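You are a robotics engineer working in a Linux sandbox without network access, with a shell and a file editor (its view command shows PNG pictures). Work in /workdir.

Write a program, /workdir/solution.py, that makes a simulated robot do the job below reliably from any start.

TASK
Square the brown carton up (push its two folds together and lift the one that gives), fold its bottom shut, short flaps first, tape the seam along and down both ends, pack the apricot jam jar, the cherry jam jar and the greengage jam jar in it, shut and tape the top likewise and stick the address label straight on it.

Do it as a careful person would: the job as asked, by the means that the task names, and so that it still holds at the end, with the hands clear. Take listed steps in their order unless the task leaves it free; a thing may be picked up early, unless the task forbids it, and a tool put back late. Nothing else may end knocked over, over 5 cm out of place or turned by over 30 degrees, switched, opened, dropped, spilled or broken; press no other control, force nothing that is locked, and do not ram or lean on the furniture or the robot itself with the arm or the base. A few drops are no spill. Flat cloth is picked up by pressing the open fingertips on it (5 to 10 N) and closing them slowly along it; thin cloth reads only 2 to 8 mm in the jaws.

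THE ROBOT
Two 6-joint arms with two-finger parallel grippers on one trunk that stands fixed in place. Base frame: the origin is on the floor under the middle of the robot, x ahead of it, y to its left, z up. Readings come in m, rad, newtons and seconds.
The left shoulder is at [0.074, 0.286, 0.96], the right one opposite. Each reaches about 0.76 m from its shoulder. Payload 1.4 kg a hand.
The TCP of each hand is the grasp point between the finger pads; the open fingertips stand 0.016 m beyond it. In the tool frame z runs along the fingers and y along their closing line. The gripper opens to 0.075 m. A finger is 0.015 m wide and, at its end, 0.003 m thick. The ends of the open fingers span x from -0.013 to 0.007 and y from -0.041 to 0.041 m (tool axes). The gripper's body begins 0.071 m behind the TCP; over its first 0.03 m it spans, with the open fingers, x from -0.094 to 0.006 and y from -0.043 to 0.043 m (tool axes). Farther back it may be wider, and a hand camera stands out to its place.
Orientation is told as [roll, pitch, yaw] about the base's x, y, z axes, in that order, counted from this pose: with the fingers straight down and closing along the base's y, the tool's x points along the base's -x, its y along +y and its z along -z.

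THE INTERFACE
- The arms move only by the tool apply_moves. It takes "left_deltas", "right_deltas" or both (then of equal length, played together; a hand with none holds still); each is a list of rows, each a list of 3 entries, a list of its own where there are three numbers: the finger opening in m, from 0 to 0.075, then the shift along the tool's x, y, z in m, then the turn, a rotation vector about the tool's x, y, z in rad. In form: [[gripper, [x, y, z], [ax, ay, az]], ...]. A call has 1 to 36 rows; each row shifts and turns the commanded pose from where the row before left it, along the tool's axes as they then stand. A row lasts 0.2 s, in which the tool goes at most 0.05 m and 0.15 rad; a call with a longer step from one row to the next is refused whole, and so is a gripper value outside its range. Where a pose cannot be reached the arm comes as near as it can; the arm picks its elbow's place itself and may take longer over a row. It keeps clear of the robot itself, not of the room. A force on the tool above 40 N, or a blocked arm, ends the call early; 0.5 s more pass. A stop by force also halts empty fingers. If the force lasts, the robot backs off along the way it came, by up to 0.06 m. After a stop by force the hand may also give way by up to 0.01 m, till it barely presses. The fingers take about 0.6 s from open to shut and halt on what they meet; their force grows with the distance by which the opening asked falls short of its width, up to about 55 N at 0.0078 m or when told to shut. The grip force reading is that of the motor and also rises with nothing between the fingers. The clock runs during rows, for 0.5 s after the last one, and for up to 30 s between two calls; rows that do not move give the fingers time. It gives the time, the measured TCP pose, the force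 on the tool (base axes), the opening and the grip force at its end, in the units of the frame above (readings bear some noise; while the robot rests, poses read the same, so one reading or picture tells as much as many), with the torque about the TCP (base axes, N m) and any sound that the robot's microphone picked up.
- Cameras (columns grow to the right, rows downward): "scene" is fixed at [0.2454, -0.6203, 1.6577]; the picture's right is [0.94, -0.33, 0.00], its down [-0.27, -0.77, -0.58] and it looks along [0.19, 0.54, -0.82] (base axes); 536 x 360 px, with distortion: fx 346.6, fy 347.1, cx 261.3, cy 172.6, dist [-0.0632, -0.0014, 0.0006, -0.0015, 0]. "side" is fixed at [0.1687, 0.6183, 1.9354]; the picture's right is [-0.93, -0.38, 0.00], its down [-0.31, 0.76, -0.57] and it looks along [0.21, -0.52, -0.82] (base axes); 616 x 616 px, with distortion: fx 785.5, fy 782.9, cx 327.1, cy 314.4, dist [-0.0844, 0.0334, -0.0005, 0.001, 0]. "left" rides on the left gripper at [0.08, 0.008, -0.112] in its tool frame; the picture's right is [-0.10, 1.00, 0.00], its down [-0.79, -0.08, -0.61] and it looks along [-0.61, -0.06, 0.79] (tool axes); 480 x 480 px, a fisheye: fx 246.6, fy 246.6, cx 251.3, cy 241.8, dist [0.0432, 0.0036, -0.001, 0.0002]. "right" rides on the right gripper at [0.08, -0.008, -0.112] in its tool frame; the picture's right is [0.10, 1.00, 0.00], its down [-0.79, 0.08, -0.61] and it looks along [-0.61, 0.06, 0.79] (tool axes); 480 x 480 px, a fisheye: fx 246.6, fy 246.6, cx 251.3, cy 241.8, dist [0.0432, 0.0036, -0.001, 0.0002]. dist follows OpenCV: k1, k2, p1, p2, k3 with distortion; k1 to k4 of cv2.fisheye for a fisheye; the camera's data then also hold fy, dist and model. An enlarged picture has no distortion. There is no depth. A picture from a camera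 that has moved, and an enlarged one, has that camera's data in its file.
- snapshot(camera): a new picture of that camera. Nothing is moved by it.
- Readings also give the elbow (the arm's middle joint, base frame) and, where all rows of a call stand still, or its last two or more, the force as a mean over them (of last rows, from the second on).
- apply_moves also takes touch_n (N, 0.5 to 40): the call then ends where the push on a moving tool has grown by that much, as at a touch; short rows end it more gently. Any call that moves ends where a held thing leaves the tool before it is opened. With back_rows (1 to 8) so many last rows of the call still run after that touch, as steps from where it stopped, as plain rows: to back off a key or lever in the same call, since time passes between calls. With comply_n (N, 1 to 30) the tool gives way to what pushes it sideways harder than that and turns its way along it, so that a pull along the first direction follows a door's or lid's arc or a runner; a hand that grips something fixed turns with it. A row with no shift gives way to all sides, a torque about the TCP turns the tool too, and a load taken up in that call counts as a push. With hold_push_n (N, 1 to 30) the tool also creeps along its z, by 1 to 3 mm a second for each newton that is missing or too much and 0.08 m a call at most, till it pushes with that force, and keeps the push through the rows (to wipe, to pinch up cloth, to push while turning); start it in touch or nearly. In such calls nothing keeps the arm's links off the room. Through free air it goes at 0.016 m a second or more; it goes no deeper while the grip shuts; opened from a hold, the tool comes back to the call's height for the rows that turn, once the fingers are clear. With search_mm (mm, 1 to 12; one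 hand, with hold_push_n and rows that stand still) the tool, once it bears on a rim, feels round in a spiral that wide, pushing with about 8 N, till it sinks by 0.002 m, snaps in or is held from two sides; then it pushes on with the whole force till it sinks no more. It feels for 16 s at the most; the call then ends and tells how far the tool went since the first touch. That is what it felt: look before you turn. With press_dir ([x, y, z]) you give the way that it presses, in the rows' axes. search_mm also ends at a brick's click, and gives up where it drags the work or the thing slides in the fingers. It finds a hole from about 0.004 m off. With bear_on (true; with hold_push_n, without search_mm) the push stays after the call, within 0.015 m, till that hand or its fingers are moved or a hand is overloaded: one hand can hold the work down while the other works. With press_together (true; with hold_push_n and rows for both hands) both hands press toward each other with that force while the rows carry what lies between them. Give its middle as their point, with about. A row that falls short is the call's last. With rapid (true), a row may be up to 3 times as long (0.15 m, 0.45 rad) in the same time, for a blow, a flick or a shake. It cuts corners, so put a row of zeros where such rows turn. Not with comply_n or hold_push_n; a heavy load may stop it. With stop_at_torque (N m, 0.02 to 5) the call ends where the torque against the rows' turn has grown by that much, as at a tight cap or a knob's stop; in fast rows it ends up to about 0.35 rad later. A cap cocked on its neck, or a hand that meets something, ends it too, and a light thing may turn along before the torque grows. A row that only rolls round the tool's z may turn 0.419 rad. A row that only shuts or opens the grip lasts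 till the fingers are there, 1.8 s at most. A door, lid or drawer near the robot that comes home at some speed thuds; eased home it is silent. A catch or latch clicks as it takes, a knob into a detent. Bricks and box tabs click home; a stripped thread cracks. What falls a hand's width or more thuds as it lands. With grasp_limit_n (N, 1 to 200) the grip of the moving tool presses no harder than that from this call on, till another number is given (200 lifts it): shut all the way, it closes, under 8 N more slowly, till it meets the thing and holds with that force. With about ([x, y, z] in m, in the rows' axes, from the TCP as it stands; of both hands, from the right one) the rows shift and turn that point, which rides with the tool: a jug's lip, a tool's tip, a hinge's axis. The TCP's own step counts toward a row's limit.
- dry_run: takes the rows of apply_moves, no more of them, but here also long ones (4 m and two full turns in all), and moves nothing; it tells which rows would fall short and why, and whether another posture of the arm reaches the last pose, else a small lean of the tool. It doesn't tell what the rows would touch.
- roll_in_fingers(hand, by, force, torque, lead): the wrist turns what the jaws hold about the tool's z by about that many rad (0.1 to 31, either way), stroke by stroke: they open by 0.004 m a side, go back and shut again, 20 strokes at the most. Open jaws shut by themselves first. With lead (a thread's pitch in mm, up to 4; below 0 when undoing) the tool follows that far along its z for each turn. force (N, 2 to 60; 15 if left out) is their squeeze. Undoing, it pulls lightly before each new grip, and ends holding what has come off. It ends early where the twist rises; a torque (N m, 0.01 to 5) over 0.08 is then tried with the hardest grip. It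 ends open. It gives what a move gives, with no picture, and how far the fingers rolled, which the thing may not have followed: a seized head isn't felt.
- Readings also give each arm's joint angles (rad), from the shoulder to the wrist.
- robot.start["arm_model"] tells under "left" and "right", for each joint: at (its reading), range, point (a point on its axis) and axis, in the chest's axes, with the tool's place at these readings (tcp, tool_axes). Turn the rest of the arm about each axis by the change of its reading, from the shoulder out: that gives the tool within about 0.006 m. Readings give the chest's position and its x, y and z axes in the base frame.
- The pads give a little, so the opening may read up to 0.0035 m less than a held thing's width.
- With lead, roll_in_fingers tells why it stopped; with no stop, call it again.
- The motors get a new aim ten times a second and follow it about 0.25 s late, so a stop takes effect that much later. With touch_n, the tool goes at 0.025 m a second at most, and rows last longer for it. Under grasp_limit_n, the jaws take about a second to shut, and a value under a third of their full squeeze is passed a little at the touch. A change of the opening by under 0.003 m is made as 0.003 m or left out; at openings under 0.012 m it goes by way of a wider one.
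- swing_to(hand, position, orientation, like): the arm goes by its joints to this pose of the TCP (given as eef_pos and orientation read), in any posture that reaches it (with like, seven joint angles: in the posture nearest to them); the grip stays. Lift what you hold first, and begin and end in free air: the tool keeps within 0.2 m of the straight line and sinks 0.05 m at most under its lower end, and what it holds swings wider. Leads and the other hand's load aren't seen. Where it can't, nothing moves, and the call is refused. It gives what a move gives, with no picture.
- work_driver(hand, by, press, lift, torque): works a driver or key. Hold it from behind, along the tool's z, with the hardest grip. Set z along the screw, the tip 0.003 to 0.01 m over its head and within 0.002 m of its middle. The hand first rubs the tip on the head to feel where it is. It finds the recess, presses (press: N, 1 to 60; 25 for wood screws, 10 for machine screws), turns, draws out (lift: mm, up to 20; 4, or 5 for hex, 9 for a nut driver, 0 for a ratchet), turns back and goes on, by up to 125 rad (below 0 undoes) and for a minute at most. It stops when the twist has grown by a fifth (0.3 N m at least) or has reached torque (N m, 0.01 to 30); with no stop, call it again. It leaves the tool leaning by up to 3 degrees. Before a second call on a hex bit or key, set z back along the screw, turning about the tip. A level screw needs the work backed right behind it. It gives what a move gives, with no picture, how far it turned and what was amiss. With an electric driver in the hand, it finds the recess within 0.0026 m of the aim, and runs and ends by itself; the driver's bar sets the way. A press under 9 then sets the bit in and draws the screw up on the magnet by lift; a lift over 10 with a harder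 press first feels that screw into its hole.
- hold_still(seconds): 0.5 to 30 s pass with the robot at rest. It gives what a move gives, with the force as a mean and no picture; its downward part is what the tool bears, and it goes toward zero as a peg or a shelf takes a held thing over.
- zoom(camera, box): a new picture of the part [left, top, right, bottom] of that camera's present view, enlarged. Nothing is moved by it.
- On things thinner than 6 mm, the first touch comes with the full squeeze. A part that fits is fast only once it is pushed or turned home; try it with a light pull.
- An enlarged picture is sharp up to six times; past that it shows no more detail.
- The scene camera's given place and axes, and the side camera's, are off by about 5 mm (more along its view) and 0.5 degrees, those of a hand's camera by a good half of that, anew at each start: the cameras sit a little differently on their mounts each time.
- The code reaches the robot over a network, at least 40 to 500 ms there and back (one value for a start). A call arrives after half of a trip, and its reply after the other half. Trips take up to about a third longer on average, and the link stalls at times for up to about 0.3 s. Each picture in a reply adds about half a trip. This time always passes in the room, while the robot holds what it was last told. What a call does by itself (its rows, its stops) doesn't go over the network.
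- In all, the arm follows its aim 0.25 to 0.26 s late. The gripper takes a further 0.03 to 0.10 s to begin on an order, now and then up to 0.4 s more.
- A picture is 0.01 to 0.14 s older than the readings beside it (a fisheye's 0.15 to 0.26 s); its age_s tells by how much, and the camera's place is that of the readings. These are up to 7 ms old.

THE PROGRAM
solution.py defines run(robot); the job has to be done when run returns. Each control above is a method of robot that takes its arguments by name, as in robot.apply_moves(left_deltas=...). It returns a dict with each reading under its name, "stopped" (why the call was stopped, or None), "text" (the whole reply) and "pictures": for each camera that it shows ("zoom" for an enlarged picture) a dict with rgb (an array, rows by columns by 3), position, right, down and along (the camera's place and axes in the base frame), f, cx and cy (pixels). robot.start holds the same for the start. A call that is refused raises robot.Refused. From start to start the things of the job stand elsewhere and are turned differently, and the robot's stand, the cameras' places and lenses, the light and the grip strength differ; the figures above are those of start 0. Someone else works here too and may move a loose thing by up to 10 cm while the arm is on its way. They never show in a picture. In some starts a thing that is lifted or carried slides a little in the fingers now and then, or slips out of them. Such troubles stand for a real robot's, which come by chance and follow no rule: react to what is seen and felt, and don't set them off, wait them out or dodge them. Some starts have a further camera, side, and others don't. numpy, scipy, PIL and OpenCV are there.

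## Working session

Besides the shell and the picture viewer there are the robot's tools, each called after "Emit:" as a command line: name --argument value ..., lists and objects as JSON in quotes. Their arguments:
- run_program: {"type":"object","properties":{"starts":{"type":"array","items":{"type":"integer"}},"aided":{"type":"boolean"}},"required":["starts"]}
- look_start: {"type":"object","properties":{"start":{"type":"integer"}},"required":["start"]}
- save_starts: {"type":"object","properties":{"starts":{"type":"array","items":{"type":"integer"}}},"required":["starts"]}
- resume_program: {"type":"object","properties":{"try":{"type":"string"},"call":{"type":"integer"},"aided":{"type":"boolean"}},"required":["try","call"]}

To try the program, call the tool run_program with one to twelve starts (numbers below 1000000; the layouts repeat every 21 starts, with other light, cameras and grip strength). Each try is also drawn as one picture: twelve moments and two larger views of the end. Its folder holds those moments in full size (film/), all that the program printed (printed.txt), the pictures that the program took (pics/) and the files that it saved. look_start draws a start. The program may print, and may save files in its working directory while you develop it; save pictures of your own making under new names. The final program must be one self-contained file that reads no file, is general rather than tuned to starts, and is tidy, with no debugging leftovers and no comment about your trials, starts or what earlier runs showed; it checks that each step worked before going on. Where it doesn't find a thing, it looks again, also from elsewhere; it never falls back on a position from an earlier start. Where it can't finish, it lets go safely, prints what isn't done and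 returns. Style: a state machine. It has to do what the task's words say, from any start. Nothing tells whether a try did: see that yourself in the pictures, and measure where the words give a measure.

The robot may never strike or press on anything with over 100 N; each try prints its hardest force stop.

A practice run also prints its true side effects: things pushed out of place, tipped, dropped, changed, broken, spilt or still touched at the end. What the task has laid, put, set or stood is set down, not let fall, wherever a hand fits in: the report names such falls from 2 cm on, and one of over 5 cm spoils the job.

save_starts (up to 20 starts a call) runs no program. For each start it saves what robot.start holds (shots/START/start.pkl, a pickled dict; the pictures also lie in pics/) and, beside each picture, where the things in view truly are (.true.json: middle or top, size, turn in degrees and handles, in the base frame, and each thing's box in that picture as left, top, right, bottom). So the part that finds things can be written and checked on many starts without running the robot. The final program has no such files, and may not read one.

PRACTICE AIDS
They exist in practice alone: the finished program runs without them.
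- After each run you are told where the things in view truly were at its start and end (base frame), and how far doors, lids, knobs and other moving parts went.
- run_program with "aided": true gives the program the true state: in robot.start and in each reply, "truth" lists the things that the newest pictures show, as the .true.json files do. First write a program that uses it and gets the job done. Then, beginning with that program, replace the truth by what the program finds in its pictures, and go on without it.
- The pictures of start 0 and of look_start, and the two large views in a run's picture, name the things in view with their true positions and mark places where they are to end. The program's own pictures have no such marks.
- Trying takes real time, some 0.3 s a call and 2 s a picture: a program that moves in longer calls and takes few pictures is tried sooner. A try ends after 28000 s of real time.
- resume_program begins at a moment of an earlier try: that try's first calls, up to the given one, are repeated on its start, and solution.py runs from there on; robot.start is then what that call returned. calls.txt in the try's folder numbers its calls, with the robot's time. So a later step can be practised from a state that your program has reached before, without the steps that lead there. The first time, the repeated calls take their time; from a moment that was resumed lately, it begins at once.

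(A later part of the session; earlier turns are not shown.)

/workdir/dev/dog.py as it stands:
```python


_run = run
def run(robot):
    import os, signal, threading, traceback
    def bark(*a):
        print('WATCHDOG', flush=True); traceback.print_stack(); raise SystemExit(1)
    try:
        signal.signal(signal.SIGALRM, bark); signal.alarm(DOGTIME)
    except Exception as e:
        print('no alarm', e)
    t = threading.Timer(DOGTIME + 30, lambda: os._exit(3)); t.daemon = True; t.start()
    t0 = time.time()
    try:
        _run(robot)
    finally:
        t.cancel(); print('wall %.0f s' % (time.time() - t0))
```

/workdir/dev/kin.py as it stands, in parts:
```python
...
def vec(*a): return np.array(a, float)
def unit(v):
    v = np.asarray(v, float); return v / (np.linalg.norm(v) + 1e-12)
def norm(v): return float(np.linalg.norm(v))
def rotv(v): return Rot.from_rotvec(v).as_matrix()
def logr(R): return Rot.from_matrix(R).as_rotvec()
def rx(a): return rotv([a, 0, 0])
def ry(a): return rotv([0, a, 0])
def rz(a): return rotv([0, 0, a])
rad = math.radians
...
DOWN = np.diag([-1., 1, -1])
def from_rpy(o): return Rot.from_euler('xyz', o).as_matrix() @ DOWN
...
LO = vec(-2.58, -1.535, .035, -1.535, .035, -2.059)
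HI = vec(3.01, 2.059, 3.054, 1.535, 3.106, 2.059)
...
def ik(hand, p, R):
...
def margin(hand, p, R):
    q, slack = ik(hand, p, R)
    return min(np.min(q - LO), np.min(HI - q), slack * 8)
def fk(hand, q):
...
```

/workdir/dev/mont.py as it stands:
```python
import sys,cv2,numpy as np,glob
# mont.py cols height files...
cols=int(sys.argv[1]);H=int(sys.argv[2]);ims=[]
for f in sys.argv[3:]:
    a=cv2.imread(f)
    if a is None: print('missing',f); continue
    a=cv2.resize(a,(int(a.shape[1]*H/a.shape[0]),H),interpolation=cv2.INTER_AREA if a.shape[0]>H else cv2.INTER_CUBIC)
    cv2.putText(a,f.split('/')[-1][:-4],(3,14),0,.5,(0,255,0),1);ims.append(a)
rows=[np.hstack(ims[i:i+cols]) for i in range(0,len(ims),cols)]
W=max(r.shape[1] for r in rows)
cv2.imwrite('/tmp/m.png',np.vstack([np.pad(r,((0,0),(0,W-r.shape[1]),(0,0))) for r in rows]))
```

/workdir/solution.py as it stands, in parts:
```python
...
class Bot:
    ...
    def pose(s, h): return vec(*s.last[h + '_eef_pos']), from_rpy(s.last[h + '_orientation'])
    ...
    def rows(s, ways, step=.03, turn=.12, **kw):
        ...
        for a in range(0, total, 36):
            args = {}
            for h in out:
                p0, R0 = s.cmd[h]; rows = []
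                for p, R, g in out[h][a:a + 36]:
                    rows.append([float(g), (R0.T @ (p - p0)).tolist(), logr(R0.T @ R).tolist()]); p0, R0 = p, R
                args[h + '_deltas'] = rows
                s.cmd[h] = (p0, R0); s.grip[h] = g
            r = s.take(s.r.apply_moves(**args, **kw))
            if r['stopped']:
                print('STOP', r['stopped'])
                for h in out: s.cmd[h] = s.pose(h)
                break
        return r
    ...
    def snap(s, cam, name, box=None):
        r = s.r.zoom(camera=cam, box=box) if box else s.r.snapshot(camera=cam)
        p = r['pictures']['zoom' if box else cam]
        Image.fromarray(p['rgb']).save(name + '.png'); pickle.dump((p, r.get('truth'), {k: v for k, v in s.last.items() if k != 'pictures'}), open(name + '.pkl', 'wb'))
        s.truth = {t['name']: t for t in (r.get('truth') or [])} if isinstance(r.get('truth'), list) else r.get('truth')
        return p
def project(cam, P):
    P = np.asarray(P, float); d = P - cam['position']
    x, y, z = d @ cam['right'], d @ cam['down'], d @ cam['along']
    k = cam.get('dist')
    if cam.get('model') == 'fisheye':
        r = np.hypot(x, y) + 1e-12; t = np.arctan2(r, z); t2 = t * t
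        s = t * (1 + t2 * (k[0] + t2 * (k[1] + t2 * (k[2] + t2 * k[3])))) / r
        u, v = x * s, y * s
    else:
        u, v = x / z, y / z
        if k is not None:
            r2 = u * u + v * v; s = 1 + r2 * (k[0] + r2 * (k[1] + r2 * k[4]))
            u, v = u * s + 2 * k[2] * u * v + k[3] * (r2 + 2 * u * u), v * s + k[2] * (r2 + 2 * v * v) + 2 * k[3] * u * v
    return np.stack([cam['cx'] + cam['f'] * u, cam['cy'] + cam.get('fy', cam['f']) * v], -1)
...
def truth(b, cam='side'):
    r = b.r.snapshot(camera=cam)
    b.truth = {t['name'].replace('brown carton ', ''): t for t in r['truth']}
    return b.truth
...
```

```bash
cd /workdir/dev
python3 - <<'E'
s=open('kin.py').read()
s+='''def jacobian(hand, q, point):
    """How a point that rides with the tool moves with each joint."""
    p, R, _ = fk(hand, q)
    local = R.T @ (point - p)
    cols = []
    for e in np.eye(6) * 1e-4:
        p2, R2, _ = fk(hand, q + e)
        cols.append((p2 + R2 @ local - point) / 1e-4)
    return np.column_stack(cols)
def project(cam, P):
    P = np.asarray(P, float); d = P - cam['position']
    x, y, z = d @ cam['right'], d @ cam['down'], d @ cam['along']
    k = cam.get('dist')
    if cam.get('model') == 'fisheye':
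        r = np.hypot(x, y) + 1e-12; t = np.arctan2(r, z); t2 = t * t
        s = t * (1 + t2 * (k[0] + t2 * (k[1] + t2 * (k[2] + t2 * k[3])))) / r
        u, v = x * s, y * s
    else:
        u, v = x / z, y / z
        if k is not None:
            r2 = u * u + v * v; s = 1 + r2 * (k[0] + r2 * (k[1] + r2 * k[4]))
            u, v = u * s + 2 * k[2] * u * v + k[3] * (r2 + 2 * u * u), v * s + k[2] * (r2 + 2 * v * v) + 2 * k[3] * u * v
    return np.stack([cam['cx'] + cam['f'] * u, cam['cy'] + cam.get('fy', cam['f']) * v], -1)
'''
open('kin.py','w').write(s)
E
cat > motion.py <<'E'

HANDS = ('left', 'right')
DEAD_BAND = vec(.007, .021, .017, .018, .017, .014)
SAG = vec(0, 0, .003, 0, 0, 0)
STIFFNESS = vec(80, 80, 80, 10, 10, 10)
TIP = vec(-.003, 0, .016)
NONE = np.zeros(3)


class Aim:
    """Where a point of the tool is to be, how the tool is turned, and the force it is to exert there."""
    def __init__(self, p, R, grip=None, force=NONE, point=NONE, by_joints=False):
        self.p, self.R, self.grip = np.array(p, float), R, grip
        self.force, self.point, self.by_joints = np.array(force, float), np.array(point, float), by_joints

    @property
    def tcp(self):
        return self.p - self.R @ self.point

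    def at(self, point):
        return self.tcp + self.R @ point

    def but(self, shift=NONE, **changes):
        fields = dict(p=self.p, R=self.R, grip=self.grip, force=self.force, point=self.point)
        if 'point' in changes:
            fields['p'] = self.at(changes['point'])
        fields.update(changes)
        fields['p'] = fields['p'] + shift
        return Aim(**fields)

    def toward(self, other, t, hand):
        force = self.force + (other.force - self.force) * t
        grip = self.grip if other.grip is None else other.grip
        if other.by_joints:
            q0, q1 = ik(hand, self.tcp, self.R)[0], ik(hand, other.tcp, other.R)[0]
            p, R, _ = fk(hand, q0 + (q1 - q0) * t)
            return Aim(p + R @ other.point, R, grip, force, other.point)
        p0 = self.at(other.point)
        return Aim(p0 + (other.p - p0) * t, self.R @ rotv(logr(self.R.T @ other.R) * t), grip, force, other.point)


class Arm:
    """Turns aims into commands that make up for the joints' friction and softness."""
    def __init__(self, hand, reading):
        self.hand = hand
        self.read(reading)
        self.aim = Aim(self.p, self.R, min(self.width, .075))
        self.sent = (self.p, self.R)
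        self.q_aim = self.q
        self.lag, self.trim = np.zeros(6), np.zeros(6)
        self.load = None

    def read(self, reading):
        self.p, self.R = vec(*reading[self.hand + '_eef_pos']), from_rpy(reading[self.hand + '_orientation'])
        self.force, self.width = vec(*reading[self.hand + '_contact_force']), reading[self.hand + '_grip_width']
        self.q = ik(self.hand, self.p, self.R)[0]

    def at(self, point):
        return self.p + self.R @ point

    def command(self, aim):
        q = ik(self.hand, aim.tcp, aim.R)[0]
        self.lag = np.clip(self.lag + (q - self.q_aim) / .003, -1, 1)
        self.aim, self.q_aim = aim, q
        torque = np.zeros(6)
        if aim.force.any():
            torque += jacobian(self.hand, q, aim.p).T @ aim.force
        if self.load is not None:
            weight, centre = self.load
            torque += jacobian(self.hand, q, aim.at(centre)).T @ (Z * weight)
        q = q + DEAD_BAND * self.lag - SAG + self.trim + torque / STIFFNESS
        return fk(self.hand, np.clip(q, SEND_LO, SEND_HI))[:2]

    def row_to(self, pose, grip):
        (p0, R0), self.sent = self.sent, pose
        return [float(np.clip(grip, 0, .075)), (R0.T @ (pose[0] - p0)).tolist(), logr(R0.T @ pose[1]).tolist()]

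    def rebase(self, poses):
        """After a stop the command lies on the path, as far along as the tool got."""
        best = None
        for (p0, R0), (p1, R1) in zip(poses, poses[1:]):
            for t in np.linspace(0, 1, 11):
                p, R = p0 + (p1 - p0) * t, R0 @ rotv(logr(R0.T @ R1) * t)
                miss = norm(p - self.p) + .1 * norm(logr(R.T @ self.R))
                if best is None or miss < best[0]:
                    best = miss, (p, R)
        self.sent = best[1]
        self.aim, self.q_aim = Aim(self.p, self.R, self.aim.grip), self.q


SEND_LO, SEND_HI = LO + vec(.01, .01, .3, .008, .01, .01), HI - .008


class Body:
    """Both arms."""
    def __init__(self, robot):
        self.robot = robot
        self.arms = {hand: Arm(hand, robot.start) for hand in HANDS}
        self.left, self.right = self.arms['left'], self.arms['right']
        self.heard = ''

    def call(self, name, **args):
        reply = getattr(self.robot, name)(**args)
        if 'left_eef_pos' in reply:
            for arm in self.arms.values():
                arm.read(reply)
        return reply

    def move(self, speed=.18, rest=0, options=None, **ways):
        """Plays lists of aims, both hands in step; tells why the robot stopped, if it did."""
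        ways = {hand: [way] if isinstance(way, Aim) else list(way) for hand, way in ways.items() if way is not None}
        count = max(len(way) for way in ways.values())
        knots = {hand: [self.arms[hand].aim] for hand in ways}
        lengths = []
        for k in range(count):
            length = 0.
            for hand, way in ways.items():
                a = knots[hand][-1]
                goal = way[min(k, len(way) - 1)]
                b = goal.but(grip=a.grip if goal.grip is None else goal.grip, by_joints=goal.by_joints)
                knots[hand].append(b)
                middle = a.toward(b, .5, hand)
                length = max(length, norm(middle.tcp - a.tcp) + norm(b.tcp - middle.tcp), norm(logr(a.R.T @ b.R)) / 3.3,
                             norm(b.force - a.force) / 300, .02 * speed if b.grip != a.grip else 0)
            lengths.append(max(length, 1e-4))
        marks = np.concatenate([[0], np.cumsum(lengths)])
        rows = max(1, math.ceil(marks[-1] / (.2 * speed) + .7))
        pace = np.minimum(1, .55 * np.minimum(np.arange(1, rows + 1), np.arange(rows, 0, -1) * .8))
        poses = {hand: [self.arms[hand].sent] for hand in ways}
        grips = {hand: [] for hand in ways}
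        for s in list(np.cumsum(pace) / pace.sum() * marks[-1]) + [marks[-1]] * rest:
            k = min(int(np.searchsorted(marks, s - 1e-9)), count) - 1
            t = min(1., (s - marks[k]) / lengths[k])
            aims = {hand: knots[hand][k].toward(knots[hand][k + 1], t, hand) for hand in ways}
            new = {hand: self.arms[hand].command(aims[hand]) for hand in ways}
            old = {hand: poses[hand][-1] for hand in ways}
            parts = max(1, *(math.ceil(max(norm(new[h][0] - old[h][0]) / .0495, norm(logr(old[h][1].T @ new[h][1])) / .149)) for h in ways))
            for hand in ways:
                (p0, R0), (p1, R1) = old[hand], new[hand]
                for i in range(1, parts + 1):
                    poses[hand].append((p0 + (p1 - p0) * i / parts, R0 @ rotv(logr(R0.T @ R1) * i / parts)))
                    grips[hand].append(aims[hand].grip)
        total = len(next(iter(grips.values())))
        size = math.ceil(total / math.ceil(total / 36))
        for first in range(0, total, size):
            args = {hand + '_deltas': [self.arms[hand].row_to(pose, grip) for pose, grip in
                                       zip(poses[hand][first + 1:first + size + 1], grips[hand][first:])] for hand in ways}
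            reply = self.call('apply_moves', **args, **(options or {}))
            if reply['stopped']:
                for hand in ways:
                    self.arms[hand].rebase(poses[hand][first:first + size + 1])
                return reply['stopped']
        return None

    def settle(self, *hands, tries=2, within=.002):
        """Trims the commands until the hands, in free air, read as aimed."""
        for _ in range(tries):
            off = [self.arms[hand] for hand in hands
                   if norm(self.arms[hand].at(self.arms[hand].aim.point) - self.arms[hand].aim.p) > within
                   or norm(logr(self.arms[hand].R.T @ self.arms[hand].aim.R)) > 6 * within]
            if not off:
                return
            for arm in off:
                error = arm.q_aim - arm.q
                big = np.abs(error) > .003
                turned = big & (error * arm.lag < 0)
                arm.trim += np.where(big & (turned | (np.abs(arm.lag) > .9)), .8 * error, 0)
                arm.lag = np.where(big, np.sign(error), arm.lag)
            self.move(rest=1, **{arm.hand: arm.aim for arm in off})
E
cat > dbg.py <<'E'

import pickle, json, base64
from PIL import Image
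np.set_printoptions(precision=4, suppress=True, linewidth=170)
STATE = None
class Dev(Body):
    n = 0; T = {}
    def call(self, name, **args):
        r = Body.call(self, name, **args); self.n += 1; self.last = r
        if r.get('truth'): self.T = {t['name'].replace('brown carton ', ''): t for t in r['truth']}
        odd = [l for l in r['text'].split('\n') if not l.startswith(('clock', 'left_', 'right_', 'chest', 'left joints', 'right joints', 'picture', 'zoom'))]
        if name == 'apply_moves' and (odd or r['stopped']): print(f'[{self.n}]', r['stopped'], [o[:200] for o in odd])
        return r
    def mark(self, tag=''):
        d = {k: v for k, v in self.__dict__.items() if k not in ('robot', 'last')}
        pickle.dump(d, open(f'state_{self.n}.pkl', 'wb')); print(f'== mark {tag} call {self.n} t={self.last.get("clock")}')
    def show(self, tag, *hs):
        for h in hs or HANDS:
            a = self.arms[h]
            print(f'{tag} {h[0]} p', np.round(a.at(a.aim.point), 3), 'err', np.round((a.at(a.aim.point) - a.aim.p) * 1e3), 'deg', np.round(np.degrees(logr(a.R @ a.aim.R.T)), 1), 'F', a.force, 'w', a.width, 'm %.2f' % margin(h, a.aim.tcp, a.aim.R))
    def snap(self, cam, name, box=None):
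        r = self.call('zoom', camera=cam, box=box) if box else self.call('snapshot', camera=cam)
        p = r['pictures']['zoom' if box else cam]
        Image.fromarray(p['rgb']).save(name + '.png'); pickle.dump((p, r.get('truth'), {h: (a.p, a.R) for h, a in self.arms.items()}), open(name + '.pkl', 'wb'))
        return p
    def look(self, name, P, size=.5, cam='side'):
        c = self.cams[cam]; P = np.array(P, float)
        u, v = project(c, P); h = size / 2 * c['f'] / norm(P - c['position']); H, W = c['shape']
        self.snap(cam, name, [int(max(0, u - h * W / H)), int(max(0, v - h)), int(min(W, u + h * W / H)), int(min(H, v + h))])
        self.angles(name)
    def angles(self, tag=''):
        c = self.T.get('brown carton', {})
        print(tag, 'A', ' '.join(f"{''.join(w[0] for w in k.split())}={t['now']:.0f}" for k, t in sorted(self.T.items()) if 'now' in t), c.get('centre'), c.get('yaw'), c.get('tilt'))
def begin(robot, cls=None):
    b = (cls or Dev)(robot); b.last = robot.start
    if STATE:
        import io
        class U(pickle.Unpickler):
            def find_class(s, m, n): return globals()[n] if n in globals() and not m.startswith('numpy') else super().find_class(m, n)
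        b.__dict__.update(U(io.BytesIO(base64.b64decode(STATE))).load())
    else:
        b.cams = {k: {**{a: v for a, v in p.items() if a != 'rgb'}, 'shape': p['rgb'].shape[:2]} for k, p in robot.start['pictures'].items()}
        b.T = b.T0 = {t['name'].replace('brown carton ', ''): t for t in robot.start.get('truth', [])}
    return b
E
cat > mk.sh <<'E'
#!/bin/bash
cd /workdir/dev; (cat "$@"; if [ -n "$RES" ]; then echo "STATE = '$(base64 -w0 /workdir/runs/$RES)'"; fi; sed "s/DOGTIME/${DOG:-600}/g" dog.py) > /workdir/solution.py; python3 -m py_compile /workdir/solution.py && echo ok; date
E
cat >> dog.py <<'E'
E
sed -i 's/^    t0 = time.time()/    t0 = time.time()\n    import sys, types\n    if __name__ not in sys.modules or not hasattr(sys.modules[__name__], "Arm"):\n        m = sys.modules.get(Arm.__module__) or sys.modules.setdefault(Arm.__module__, types.ModuleType(Arm.__module__))\n        m.__dict__.update({k: v for k, v in globals().items() if isinstance(v, type) and v.__module__ == Arm.__module__})/' dog.py
cat > off.py <<'E'
for _f in ('kin','motion','dbg'): exec(open(f'/workdir/dev/{_f}.py').read())
def loadpic(f):
    c=json.load(open(f[:-4]+'.json'))
    for k in('position','right','down','along'): c[k]=np.array(c[k])
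    c['rgb']=np.array(Image.open(f).convert('RGB')); return c
def ortho(c,o,ex,ey,ur,vr,res,grid=.02):
    us=np.arange(ur[0],ur[1],res);vs=np.arange(vr[0],vr[1],res)
    P=o+us[None,:,None]*ex+vs[:,None,None]*ey
    uv=project(c,P).astype(np.float32)
    im=cv2.remap(c['rgb'],uv[...,0],uv[...,1],cv2.INTER_CUBIC)
    if grid:
        for u in np.arange(math.ceil(ur[0]/grid)*grid,ur[1],grid):
            i=int(round((u-ur[0])/res)); im[::4,min(i,im.shape[1]-1)]=(0,0,255); cv2.putText(im,f'{u*1000:.0f}',(i+1,10),0,.35,(0,0,255))
        for v in np.arange(math.ceil(vr[0]/grid)*grid,vr[1],grid):
            i=int(round((v-vr[0])/res)); im[min(i,im.shape[0]-1),::4]=(0,0,255); cv2.putText(im,f'{v*1000:.0f}',(1,i-1),0,.35,(0,0,255))
    return im
def save(im,f='/tmp/m.png'): Image.fromarray(im).save(f)
E
cat > e1.py <<'E'
def run(robot):
    b = begin(robot); T = b.T
    c = vec(*T['brown carton']['centre']); yaw = rad(T['brown carton']['yaw'])
    e = vec(math.cos(yaw), math.sin(yaw), 0); Q = rz(yaw + math.pi/2)
    RL = lambda t: Q @ rx(-t) @ ry(-.2) @ DOWN
    RR = lambda t: Q @ rx(t) @ ry(-.3) @ DOWN
    c[2] = .74
    pl = c - e * .105; pr = c + e * .255
    L = lambda p, t, f=NONE: Aim(p, RL(t), 0, f, TIP)
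    R = lambda p, t, f=NONE: Aim(p, RR(t), 0, f, TIP)
    b.move(left=[L(pl - e*.017 + Z*z, -.15) for z in (.15, .02)], right=[R(pr + e*.02 + Z*z, .3) for z in (.15, .02)])
    b.show('pre'); b.angles()
    b.move(left=L(pl - e*.017 - Z*.012, -.15), right=R(pr + e*.02 - Z*.012, .3), speed=.06); b.show('down')
    zl, zr = b.left.at(TIP)[2] - .74, b.right.at(TIP)[2] - .74
    pl = pl + Z*zl; pr = pr + Z*zr
    b.move(left=L(pl - e*.003, -.1, e*4), right=R(pr + e*.003 + Z*.001, .3, -e*4), speed=.05); b.show('in'); b.angles()
    b.look('a0', c + e*.07)
    b.mark()
    for k, a in enumerate((8, 16, 30, 50, 70, 90)):
        s = .15 * (1 - math.cos(rad(a)))
        l = pl - e*.003 + e*s*.6; r = pr + e*.003 - e*s*.4 + Z*(.15*math.sin(rad(a)) - .012*math.sin(rad(a)))
        d = unit(r - l)
        b.move(left=L(l, -.1 + rad(a)*.45, d*4 - Z), right=R(r, .3 + rad(a)*.1, -d*4), speed=.06); b.show(f'a{a}'); b.angles('nopic')
        b.look(f'b{k}', c + e*.07)
    b.mark()
    b.move(right=R(r + e*.10 - Z*.03, .3), speed=.05); b.look('c0', c + e*.07)
    b.call('hold_still', seconds=4); b.look('c1', c + e*.07)
E
DOG=300 ./mk.sh kin.py motion.py dbg.py e1.py
```

```text
ok
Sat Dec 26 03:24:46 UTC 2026
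```

Emit:
run_program --starts '[0]' --aided true

```text
start 0: the program ran to its end; ended at 26 s after 20 calls; force stops 1, the hardest at 40 N; side effects: parcel is still touched; parcel right is still touched; parcel left is still touched; picture: runs/008_start0/film.png
truly, at the start (base frame, m): brown carton middle [0.526, 0.044, 0.742], turned -85.0 degrees; apricot jam jar middle [0.411, -0.336, 0.782], turned -78.0 degrees; brown carton inside top [0.484, 0.04, 0.819], turned -85.0 degrees; cherry jam jar middle [0.433, -0.443, 0.782], turned -78.0 degrees; greengage jam jar middle [0.505, -0.372, 0.782], turned -78.0 degrees; address label middle [0.41, 0.26, 0.815], turned -100.0 degrees; brown carton left bottom flap middle [0.441, 0.066, 0.749], turned to 0.0 degrees (shut 90.0, open 0.0); brown carton front bottom flap middle [0.44, 0.036, 0.742], turned to 0.0 degrees (shut 90.0, open 0.0); label feeder middle [0.436, 0.255, 0.777], turned -100.0 degrees; jam board middle [0.461, -0.381, 0.746], turned -78.0 degrees; brown carton back bottom flap middle [0.454, -0.113, 0.751], turned to 0.0 degrees (shut 90.0, open 0.0); brown carton left wall middle [0.523, 0.074, 0.749], turned to 2.0 degrees (shut 90.0, open 0.0); brown carton right bottom flap middle [0.46, -0.143, 0.744], turned to -0.0 degrees (shut 90.0, open 0.0); brown carton back wall middle [0.54, -0.106, 0.751], turned to 178.0 degrees (shut 90.0, open 0.0); brown carton left top flap middle [0.605, 0.081, 0.749], turned to 0.0 degrees (shut 90.0, open 0.0); brown carton front top flap middle [0.612, 0.052, 0.742], turned to 0.0 degrees (shut 90.0, open 0.0)
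truly, at the end (base frame, m): brown carton middle [0.547, 0.021, 0.778], turned -88.0 degrees; apricot jam jar middle [0.411, -0.336, 0.782], turned -78.0 degrees; brown carton inside top [0.504, 0.046, 0.85], turned -88.0 degrees; cherry jam jar middle [0.433, -0.443, 0.782], turned -78.0 degrees; greengage jam jar middle [0.505, -0.372, 0.782], turned -78.0 degrees; address label middle [0.41, 0.26, 0.815], turned -100.0 degrees; brown carton left wall middle [0.546, 0.051, 0.774], turned to 2.0 degrees (shut 90.0, open 0.0); brown carton right wall middle [0.552, -0.147, 0.842], turned to 2.0 degrees (shut 90.0, open 0.0); brown carton left bottom flap middle [0.464, 0.049, 0.774], turned to 0.0 degrees (shut 90.0, open 0.0); brown carton right bottom flap middle [0.47, -0.15, 0.842], turned to -0.0 degrees (shut 90.0, open 0.0); brown carton back wall middle [0.551, -0.117, 0.838], turned to 178.0 degrees (shut 90.0, open 0.0); brown carton left top flap middle [0.629, 0.054, 0.774], turned to -0.3 degrees (shut 90.0, open 0.0); brown carton front bottom flap middle [0.461, 0.018, 0.778], turned to 0.1 degrees (shut 90.0, open 0.0); brown carton back bottom flap middle [0.465, -0.119, 0.838], turned to 0.0 degrees (shut 90.0, open 0.0); brown carton back top flap middle [0.638, -0.114, 0.837], turned to 1.5 degrees (shut 90.0, open 0.0); brown carton front top flap middle [0.633, 0.024, 0.778], turned to 0.7 degrees (shut 90.0, open 0.0)
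truly, parts that move: brown carton left bottom flap turns from 90 (shut) to 0 (open) degrees: 0 at the start, 0 to 0 on the way, 0 at the end; brown carton front bottom flap turns from 90 (shut) to 0 (open) degrees: 0 at the start, 0 to 0.1 on the way, 0.1 at the end; brown carton back bottom flap turns from 90 (shut) to 0 (open) degrees: 0 at the start, 0 to 0 on the way, 0 at the end; brown carton left wall turns from 90 (shut) to 0 (open) degrees: 2 at the start, 2 to 2 on the way, 2 at the end; brown carton right bottom flap turns from 90 (shut) to 0 (open) degrees: -0 at the start, -0 to -0 on the way, -0 at the end; brown carton back wall turns from 90 (shut) to 0 (open) degrees: 178 at the start, 178 to 178 on the way, 178 at the end; brown carton left top flap turns from 90 (shut) to 0 (open) degrees: 0 at the start, -0.3 to 0 on the way, -0.3 at the end; brown carton front top flap turns from 90 (shut) to 0 (open) degrees: 0 at the start, 0 to 0.7 on the way, 0.7 at the end
 [0.516 0.154 0.742] err [-1.  6.  1.] deg [ 1.7  0.4 -0.1] F [1.6 3.8 2.2] w 0.0 m 0.52
a16 r p [ 0.539 -0.203  0.766] err [ -9.   8. -12.] deg [0.6 2.  0.8] F [ 0.  -1.  -2.6] w 0.0 m 0.59
nopic A bbf=0 btf=2 bw=178 fbf=0 ftf=1 lbf=0 ltf=-0 lw=2 rbf=-0 [0.527, 0.051, 0.749] -87.0 4
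b1 A bbf=0 btf=2 bw=178 fbf=0 ftf=1 lbf=0 ltf=-0 lw=2 rbf=-0 [0.527, 0.051, 0.749] -87.0 4
a30 l p [0.516 0.152 0.742] err [-2. 13.  1.] deg [3.  0.5 0.3] F [1.4 5.5 3.5] w 0.0 m 0.59
a30 r p [ 0.543 -0.199  0.802] err [-5.  6. -7.] deg [0.6 1.6 0.6] F [-0.1 -3.3 -1.8] w 0.0 m 0.55
nopic A bbf=0 btf=2 bw=178 fbf=0 ftf=1 lbf=0 ltf=-0 lw=2 rbf=-0 [0.528, 0.051, 0.76] -87.0 9
b2 A bbf=0 btf=2 bw=178 fbf=0 ftf=1 lbf=0 ltf=-0 lw=2 rbf=-0 [0.528, 0.051, 0.76] -87.0 9
a50 l p [0.517 0.149 0.742] err [-2. 29.  1.] deg [5.3 1.  1.3] F [0.3 7.2 4.2] w 0.0 m 0.65
a50 r p [ 0.543 -0.194  0.836] err [ -3.  -2. -10.] deg [-0.8  1.3  0. ] F [ 0.4 -4.  -0.1] w 0.0 m 0.49
nopic A bbf=0 btf=2 bw=178 fbf=0 ftf=1 lbf=0 ltf=-0 lw=2 rbf=-0 [0.529, 0.051, 0.77] -87.0 15
b3 A bbf=0 btf=2 bw=178 fbf=0 ftf=1 lbf=0 ltf=-0 lw=2 rbf=-0 [0.529, 0.051, 0.77] -87.0 15
a70 l p [0.518 0.145 0.741] err [-3. 52. -1.] deg [9.  2.6 2.9] F [-2.6 13.8 10.4] w 0.0 m 0.69
a70 r p [ 0.546 -0.188  0.86 ] err [  1. -14.  -9.] deg [-2.1  0.7 -0.9] F [ 0.6 -6.  -0.4] w 0.0 m 0.45
nopic A bbf=0 btf=2 bw=178 fbf=0 ftf=1 lbf=0 ltf=-0 lw=2 rbf=-0 [0.531, 0.051, 0.777] -87.0 19
b4 A bbf=0 btf=2 bw=178 fbf=0 ftf=1 lbf=0 ltf=-0 lw=2 rbf=-0 [0.531, 0.051, 0.777] -87.0 19
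a90 l p [0.522 0.14  0.74 ] err [-3. 78. -1.] deg [13.9  3.3  4.8] F [-4.4 21.9 18.4] w 0.0 m 0.73
a90 r p [ 0.553 -0.184  0.874] err [  9. -31.  -4.] deg [-3.7 -0.9 -2. ] F [  0.8 -10.4   3.4] w 0.0 m 0.44
nopic A bbf=0 btf=2 bw=178 fbf=0 ftf=1 lbf=0 ltf=-0 lw=2 rbf=-0 [0.536, 0.05, 0.781] -86.0 21
b5 A bbf=0 btf=2 bw=178 fbf=0 ftf=1 lbf=0 ltf=-0 lw=2 rbf=-0 [0.536, 0.05, 0.781] -86.0 21
== mark  call 16 t=None
[17] stopped in row 6 (left hand): the force on the tool passed its limit at 40 N (the readings are from after the stop); the commanded pose is now the measured one ['stops so far: 1, the hardest at 40 N', 'stopped in row 6 (left hand): the force on the tool passed its limit at 40 N (the readings are from after the stop); the commanded pose is now the measured one']
c0 A bbf=0 btf=2 bw=178 fbf=0 ftf=1 lbf=0 ltf=-0 lw=2 rbf=-0 [0.547, 0.02, 0.778] -88.0 20
c1 A bbf=0 btf=2 bw=178 fbf=0 ftf=1 lbf=0 ltf=-0 lw=2 rbf=-0 [0.547, 0.021, 0.778] -88.0 20
wall 65 s
```

```bash
cd /workdir/dev; cat > e1.py <<'E'
def run(robot):
    b = begin(robot); T = b.T0
    c = vec(*T['brown carton']['centre']); yaw = rad(T['brown carton']['yaw'])
    e = vec(math.cos(yaw), math.sin(yaw), 0); c[2] = .74
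    l, r = b.left.aim, b.right.aim
    b.look('a0', c + e*.255, .12); b.look('a1', c - e*.105, .12, 'scene'); b.snap('left','a2',[200,150,300,250]); b.snap('right','a3',[200,150,300,250]); b.snap('side','a4')
    for F in (7, 10, 13, 16, 19, 22, 25, 28):
        b.move(left=l.but(force=e*F), right=r.but(force=-e*F), speed=.05); b.show(f'F{F}'); b.angles()
        if b.T['left wall']['now'] > 6: break
    b.look('c0', c + e*.07)
E
grep -n mark ../runs/008_start0/printed.txt; head -12 ../runs/008_start0/printed.txt;  RES=008_start0/state_4.pkl DOG=300 ./mk.sh kin.py motion.py dbg.py e1.py; ls ../runs/008_start0; head -8 ../runs/008_start0/calls.txt
```

```text
10:== mark  call 4 t=None
35:== mark  call 16 t=None
pre l p [0.514 0.167 0.761] err [-1.  2.  1.] deg [0.2 0.6 0.1] F [-0.3 -0.9  0.2] w 0.0 m 0.42
pre r p [ 0.549 -0.229  0.758] err [-1.  1. -2.] deg [-0.   0.2  0.1] F [ 0.3 -0.9  0.6] w 0.0 m 0.60
 A bbf=0 btf=0 bw=178 fbf=0 ftf=0 lbf=0 ltf=0 lw=2 rbf=-0 [0.526, 0.044, 0.742] -85.0 0
down l p [0.516 0.167 0.741] err [ 0.  1. 13.] deg [-0.   0.  -0.1] F [-0.4 -0.6  8. ] w 0.0 m 0.44
down r p [ 0.552 -0.229  0.74 ] err [ 2.  1. 12.] deg [ 0.1 -0.5 -0. ] F [-2.4 -2.7  7.3] w 0.0 m 0.62
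in l p [0.515 0.155 0.743] err [-2.  3.  2.] deg [ 0.8  0.2 -0.2] F [-0.5  4.4 -0.3] w 0.0 m 0.43
in r p [ 0.547 -0.202  0.741] err [-2. 11.  0.] deg [0.6 0.2 1. ] F [ 1.2 -3.6  1.1] w 0.0 m 0.63
 A bbf=0 btf=0 bw=178 fbf=0 ftf=0 lbf=0 ltf=0 lw=2 rbf=-0 [0.529, 0.052, 0.742] -86.0 0
a0 A bbf=0 btf=0 bw=178 fbf=0 ftf=0 lbf=0 ltf=0 lw=2 rbf=-0 [0.529, 0.052, 0.742] -86.0 0
== mark  call 4 t=None
a8 l p [0.515 0.155 0.742] err [-1.  4.  1.] deg [ 1.2  0.4 -0.3] F [2.3 3.5 3. ] w 0.0 m 0.48
a8 r p [ 0.539 -0.203  0.745] err [ -9.   9. -14.] deg [0.4 2.2 1. ] F [-1.  -1.7 -2.8] w 0.0 m 0.61
ok
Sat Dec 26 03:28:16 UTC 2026
a0.pkl
a0.png
b0.pkl
b0.png
b1.pkl
b1.png
b2.pkl
b2.png
b3.pkl
b3.png
b4.pkl
b4.png
b5.pkl
b5.png
c0.pkl
c0.png
c1.pkl
c1.png
calls.txt
film
film.png
pics
printed.txt
solution.py
state_16.pkl
state_4.pkl
1 4.0 s apply_moves
2 5.5 s apply_moves
3 6.8 s apply_moves
4 7.0 s zoom
5 8.6 s apply_moves
6 8.8 s zoom
7 10.3 s apply_moves
8 10.5 s zoom
```

Emit:
resume_program --try "008_start0" --call 4 --aided true

```text
start 0: the program ran to its end; ended at 20 s after 14 calls; force stops 0; side effects: parcel right is still touched; parcel back is still touched; parcel left is still touched; picture: runs/009_start0/film.png
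truly, at the start (base frame, m): brown carton middle [0.526, 0.044, 0.742], turned -85.0 degrees; apricot jam jar middle [0.411, -0.336, 0.782], turned -78.0 degrees; brown carton inside top [0.484, 0.04, 0.819], turned -85.0 degrees; cherry jam jar middle [0.433, -0.443, 0.782], turned -78.0 degrees; greengage jam jar middle [0.505, -0.372, 0.782], turned -78.0 degrees; address label middle [0.41, 0.26, 0.815], turned -100.0 degrees; brown carton left bottom flap middle [0.441, 0.066, 0.749], turned to 0.0 degrees (shut 90.0, open 0.0); brown carton front bottom flap middle [0.44, 0.036, 0.742], turned to 0.0 degrees (shut 90.0, open 0.0); label feeder middle [0.436, 0.255, 0.777], turned -100.0 degrees; jam board middle [0.461, -0.381, 0.746], turned -78.0 degrees; brown carton back bottom flap middle [0.454, -0.113, 0.751], turned to 0.0 degrees (shut 90.0, open 0.0); brown carton left wall middle [0.523, 0.074, 0.749], turned to 2.0 degrees (shut 90.0, open 0.0); brown carton right bottom flap middle [0.46, -0.143, 0.744], turned to -0.0 degrees (shut 90.0, open 0.0); brown carton back wall middle [0.54, -0.106, 0.751], turned to 178.0 degrees (shut 90.0, open 0.0); brown carton left top flap middle [0.605, 0.081, 0.749], turned to 0.0 degrees (shut 90.0, open 0.0); brown carton front top flap middle [0.612, 0.052, 0.742], turned to 0.0 degrees (shut 90.0, open 0.0)
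truly, at the end (base frame, m): brown carton middle [0.532, 0.074, 0.742], turned -87.0 degrees; apricot jam jar middle [0.411, -0.336, 0.782], turned -78.0 degrees; brown carton inside top [0.49, 0.072, 0.819], turned -87.0 degrees; cherry jam jar middle [0.433, -0.443, 0.782], turned -78.0 degrees; greengage jam jar middle [0.505, -0.372, 0.782], turned -78.0 degrees; address label middle [0.41, 0.26, 0.815], turned -100.0 degrees; brown carton left wall middle [0.53, 0.104, 0.748], turned to 2.0 degrees (shut 90.0, open 0.0); brown carton right wall middle [0.54, -0.106, 0.744], turned to 2.0 degrees (shut 90.0, open 0.0); brown carton left bottom flap middle [0.448, 0.1, 0.748], turned to 0.0 degrees (shut 90.0, open 0.0); label feeder middle [0.436, 0.255, 0.777], turned -100.0 degrees; brown carton right bottom flap middle [0.457, -0.11, 0.744], turned to -0.0 degrees (shut 90.0, open 0.0); brown carton back wall middle [0.538, -0.076, 0.751], turned to 178.0 degrees (shut 90.0, open 0.0); brown carton front bottom flap middle [0.445, 0.07, 0.742], turned to 0.0 degrees (shut 90.0, open 0.0); brown carton left top flap middle [0.613, 0.108, 0.748], turned to 0.0 degrees (shut 90.0, open 0.0); brown carton back bottom flap middle [0.452, -0.08, 0.751], turned to 0.0 degrees (shut 90.0, open 0.0); brown carton back top flap middle [0.625, -0.072, 0.751], turned to 0.4 degrees (shut 90.0, open 0.0)
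truly, parts that move: brown carton left bottom flap turns from 90 (shut) to 0 (open) degrees: 0 at the start, 0 to 0 on the way, 0 at the end; brown carton front bottom flap turns from 90 (shut) to 0 (open) degrees: 0 at the start, 0 to 0 on the way, 0 at the end; brown carton back bottom flap turns from 90 (shut) to 0 (open) degrees: 0 at the start, 0 to 0 on the way, 0 at the end; brown carton left wall turns from 90 (shut) to 0 (open) degrees: 2 at the start, 2 to 2 on the way, 2 at the end; brown carton right bottom flap turns from 90 (shut) to 0 (open) degrees: -0 at the start, -0 to -0 on the way, -0 at the end; brown carton back wall turns from 90 (shut) to 0 (open) degrees: 178 at the start, 178 to 178 on the way, 178 at the end; brown carton left top flap turns from 90 (shut) to 0 (open) degrees: 0 at the start, 0 to 0 on the way, 0 at the end; brown carton front top flap turns from 90 (shut) to 0 (open) degrees: 0 at the start, 0 to 0 on the way, 0 at the end
0.53, 0.051, 0.743] -86.0 1
F10 l p [0.516 0.151 0.745] err [-1. -0.  4.] deg [ 0.3  0.  -0.3] F [-1.5 11.  -1.2] w 0.0 m 0.43
F10 r p [ 0.546 -0.201  0.742] err [-3. 12.  1.] deg [0.8 0.3 1.1] F [ 3.5 -7.8 -0.7] w 0.0 m 0.63
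 A bbf=0 btf=0 bw=178 fbf=0 lbf=0 ltf=0 lw=2 rbf=-0 rw=2 [0.53, 0.051, 0.744] -86.0 1
F13 l p [0.516 0.15  0.746] err [-0. -2.  5.] deg [ 0.2  0.  -0.3] F [-2.  13.6 -0.7] w 0.0 m 0.43
F13 r p [ 0.546 -0.2    0.742] err [-3. 13.  1.] deg [1.  0.2 1.2] F [  3.8 -11.2   0.3] w 0.0 m 0.63
 A bbf=0 btf=0 bw=178 fbf=0 lbf=0 ltf=0 lw=2 rbf=-0 rw=2 [0.53, 0.051, 0.744] -86.0 1
[13] stopped in row 2 (left hand): the arm was blocked (hand on something outside); the commanded pose is now the measured one ['stops so far: 1', 'stopped in row 2 (left hand): the arm was blocked (hand on something outside); the commanded pose is now the measured one']
F16 l p [0.51  0.152 0.76 ] err [0. 0. 0.] deg [0. 0. 0.] F [-0.1  1.5 -0.6] w 0.0 m 0.42
F16 r p [ 0.539 -0.209  0.755] err [0. 0. 0.] deg [0. 0. 0.] F [-0.2 -2.3  1.1] w 0.0 m 0.63
 A bbf=0 btf=0 bw=178 fbf=0 lbf=0 ltf=0 lw=2 rbf=-0 rw=2 [0.53, 0.051, 0.744] -86.0 1
[14] None ['stops so far: 1']
F19 l p [0.51  0.176 0.742] err [-7. 25.  1.] deg [ 4.8  1.3 -0.3] F [1.4 6.3 7.9] w 0.0 m 0.43
F19 r p [ 0.543 -0.18   0.748] err [-6. 33.  7.] deg [4.9 0.2 3.8] F [-1.4 -2.8  0.1] w 0.0 m 0.63
 A bbf=0 btf=0 bw=178 fbf=0 lbf=0 ltf=0 lw=2 rbf=-0 rw=2 [0.531, 0.075, 0.742] -88.0 0
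[15] None ['stops so far: 1']
F22 l p [0.51  0.175 0.741] err [-7. 23.  0.] deg [ 4.6  1.3 -0.4] F [-1.4 12.5  7.7] w 0.0 m 0.43
F22 r p [ 0.542 -0.179  0.75 ] err [-6. 34.  9.] deg [5.  0.6 3.9] F [-1.9 -4.9  0.5] w 0.0 m 0.63
 A bbf=0 btf=0 bw=178 fbf=0 lbf=0 ltf=0 lw=2 rbf=-0 rw=2 [0.532, 0.075, 0.742] -87.0 0
[16] None ['stops so far: 1']
F25 l p [0.51  0.173 0.741] err [-7. 21.  0.] deg [ 4.4  1.3 -0.6] F [-3.5 15.   7. ] w 0.0 m 0.43
F25 r p [ 0.542 -0.178  0.748] err [-7. 35.  8.] deg [5.2 0.7 4. ] F [-2.7 -8.1  0.5] w 0.0 m 0.63
 A bbf=0 btf=0 bw=178 fbf=0 lbf=0 ltf=0 lw=2 rbf=-0 rw=2 [0.531, 0.074, 0.742] -88.0 0
[17] None ['stops so far: 1']
F28 l p [0.51  0.171 0.741] err [-7. 19.  0.] deg [ 4.2  1.2 -1. ] F [-2.8 17.3  5.7] w 0.0 m 0.43
F28 r p [ 0.542 -0.177  0.749] err [-7. 36.  8.] deg [5.3 1.  4. ] F [ -2.1 -12.2   2.6] w 0.0 m 0.63
 A bbf=0 btf=0 bw=178 fbf=0 lbf=0 ltf=0 lw=2 rbf=-0 rw=2 [0.532, 0.074, 0.742] -87.0 0
c0 A bbf=0 btf=0 bw=178 fbf=0 ftf=0 lbf=0 ltf=0 lw=2 rbf=-0 [0.532, 0.074, 0.742] -87.0 0
wall 34 s
```

```bash
cd /workdir/dev; python3 mont.py 3 450 ../runs/009_start0/{a0,a2,a3}.png; cp /tmp/m.png /tmp/m1.png; python3 - <<'E'
import cv2,numpy as np
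a=cv2.imread('/workdir/runs/002_start0/z5.png')[440:600,0:460]; a=cv2.resize(a,None,fx=2.93,fy=2.93,interpolation=cv2.INTER_CUBIC)
b=cv2.imread('/tmp/m1.png'); W=min(a.shape[1],b.shape[1])
cv2.imwrite('/tmp/m.png',np.vstack([b[:,:W],a[:,:W]]))
E
```

```text
(no output)
```

View /tmp/m.png

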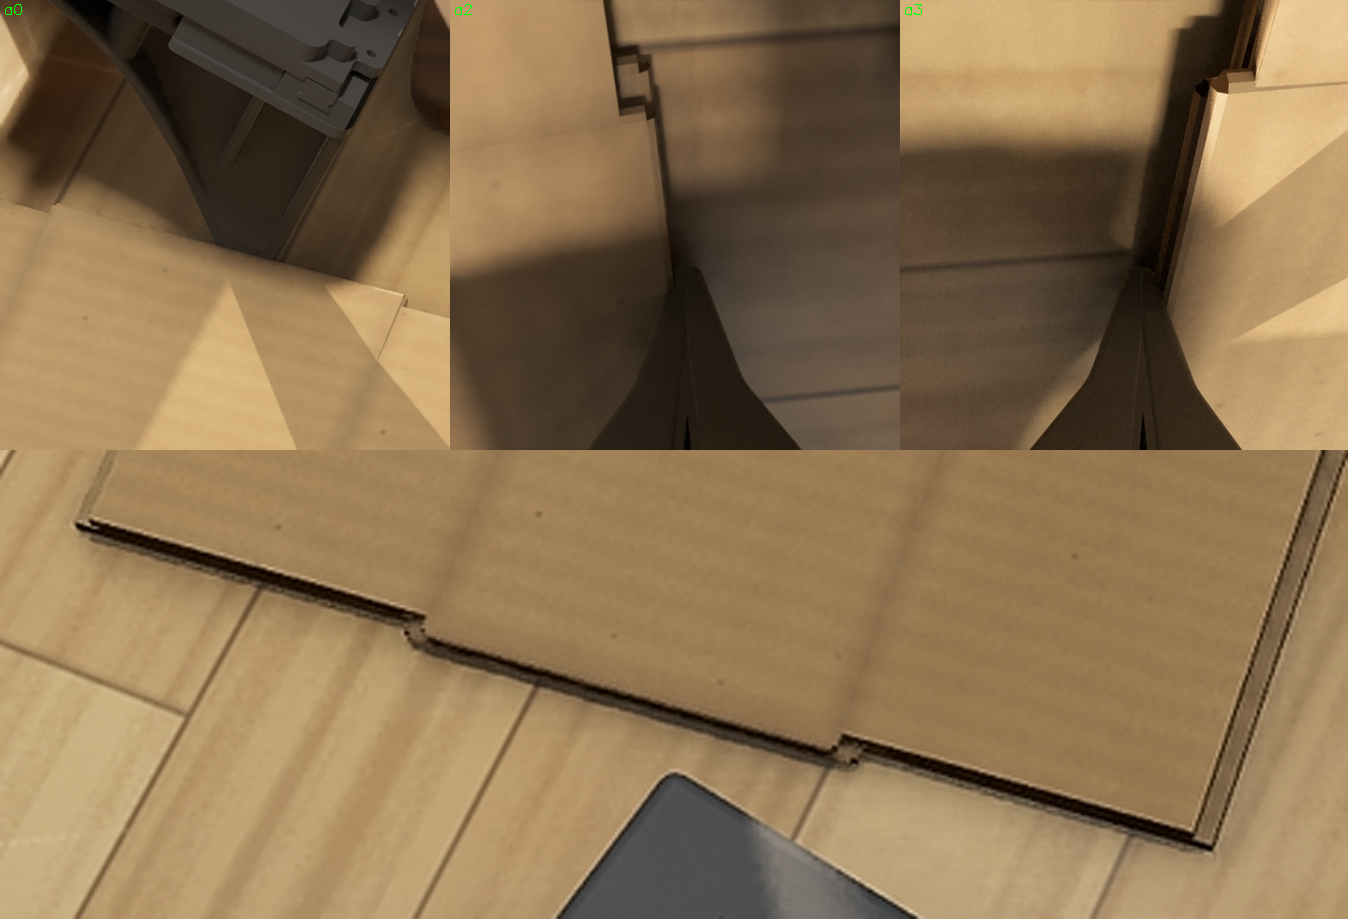

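```bash
cd /workdir/dev
python3 - <<'E'
s=open('motion.py').read()
s=s.replace('''    def rebase(self, poses):
        """After a stop the command lies on the path, as far along as the tool got."""
        best = None
        for (p0, R0), (p1, R1) in zip(poses, poses[1:]):''','''    def rebase(self, poses, why):
        """After a stop the command is the measured pose, or lies on the path as far along as the tool got."""
        best = None
        if 'measured' in why:
            best, poses = (0, (self.p, self.R)), []
        for (p0, R0), (p1, R1) in zip(poses, poses[1:]):''').replace("first + size + 1])\n                return","first + size + 1], reply['stopped'])\n                return")
open('motion.py','w').write(s)
s=open('dbg.py').read()
s=s.replace("('clock', 'left_',","('stop', 'clock', 'left_',")
open('dbg.py','w').write(s)
E
cat > e1.py <<'E'
def run(robot):
    b = begin(robot)
    def geo():
        T = b.T; c = vec(*T['brown carton']['centre']); yaw = rad(T['brown carton']['yaw']); c[2] = .74
        e = vec(math.cos(yaw), math.sin(yaw), 0); return c - e*.105, c + e*.255, e, rz(yaw + math.pi/2)
    PADL, PADR = vec(-.003, .0375, .016), vec(-.003, -.0375, .016)
    first = True
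    for name, hl, padr, hr in (('V1', .002, 0, .002), ('V2', .002, 1, .009), ('V3', .004, 1, .007), ('V4', .004, 1, .011)):
        pl, pr, e, Q = geo()
        L = lambda p, f=NONE: Aim(p, Q @ rx(-.3) @ ry(-.2) @ DOWN, .075, f, PADL)
        R = (lambda p, f=NONE: Aim(p, Q @ rx(.3) @ ry(-.3) @ DOWN, .075, f, PADR)) if padr else (lambda p, f=NONE: Aim(p + e*.005, Q @ rx(.05) @ ry(-.3) @ DOWN, 0, f, TIP))
        if first: b.move(left=L(pl - e*.015 + Z*.15), right=R(pr + e*.015 + Z*.15)); first = False
        b.move(left=[L(pl - e*.015 + Z*z) for z in (.03, -.006)], right=[R(pr + e*.015 + Z*z) for z in (.03, -.006)], speed=.1); b.show('down')
        zl, zr = b.left.at(b.left.aim.point)[2] - .7395, b.right.at(b.right.aim.point)[2] - .7395
        pl = pl + Z*(zl + hl); pr = pr + Z*(zr + hr)
        b.move(left=L(pl - e*.012), right=R(pr + e*.012), speed=.05); b.settle('left', 'right', within=.001); b.show('hover')
        b.move(left=[L(pl), L(pl, e*12)], right=[R(pr), R(pr, -e*12)], speed=.05); b.show('in'); b.angles()
        b.snap('left', name+'l', [260,150,380,270]); b.snap('right', name+'r', [120,150,280,270]); b.snap('side', name+'s')
        b.move(right=R(pr + Z*.03, -e*12 + Z), speed=.04); b.show('lift'); b.angles(name)
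        if b.T['left wall']['now'] > 4: break
        b.move(left=[L(pl, e*12), L(pl), L(pl - e*.015), L(pl - e*.015 + Z*.03)], right=[R(pr, -e*12), R(pr), R(pr + e*.015), R(pr + e*.015 + Z*.03)], speed=.08)
    b.look('c0', (pl + pr)/2); b.mark()
E
DOG=400 ./mk.sh kin.py motion.py dbg.py e1.py
```

```text
ok
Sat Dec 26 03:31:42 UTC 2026
```

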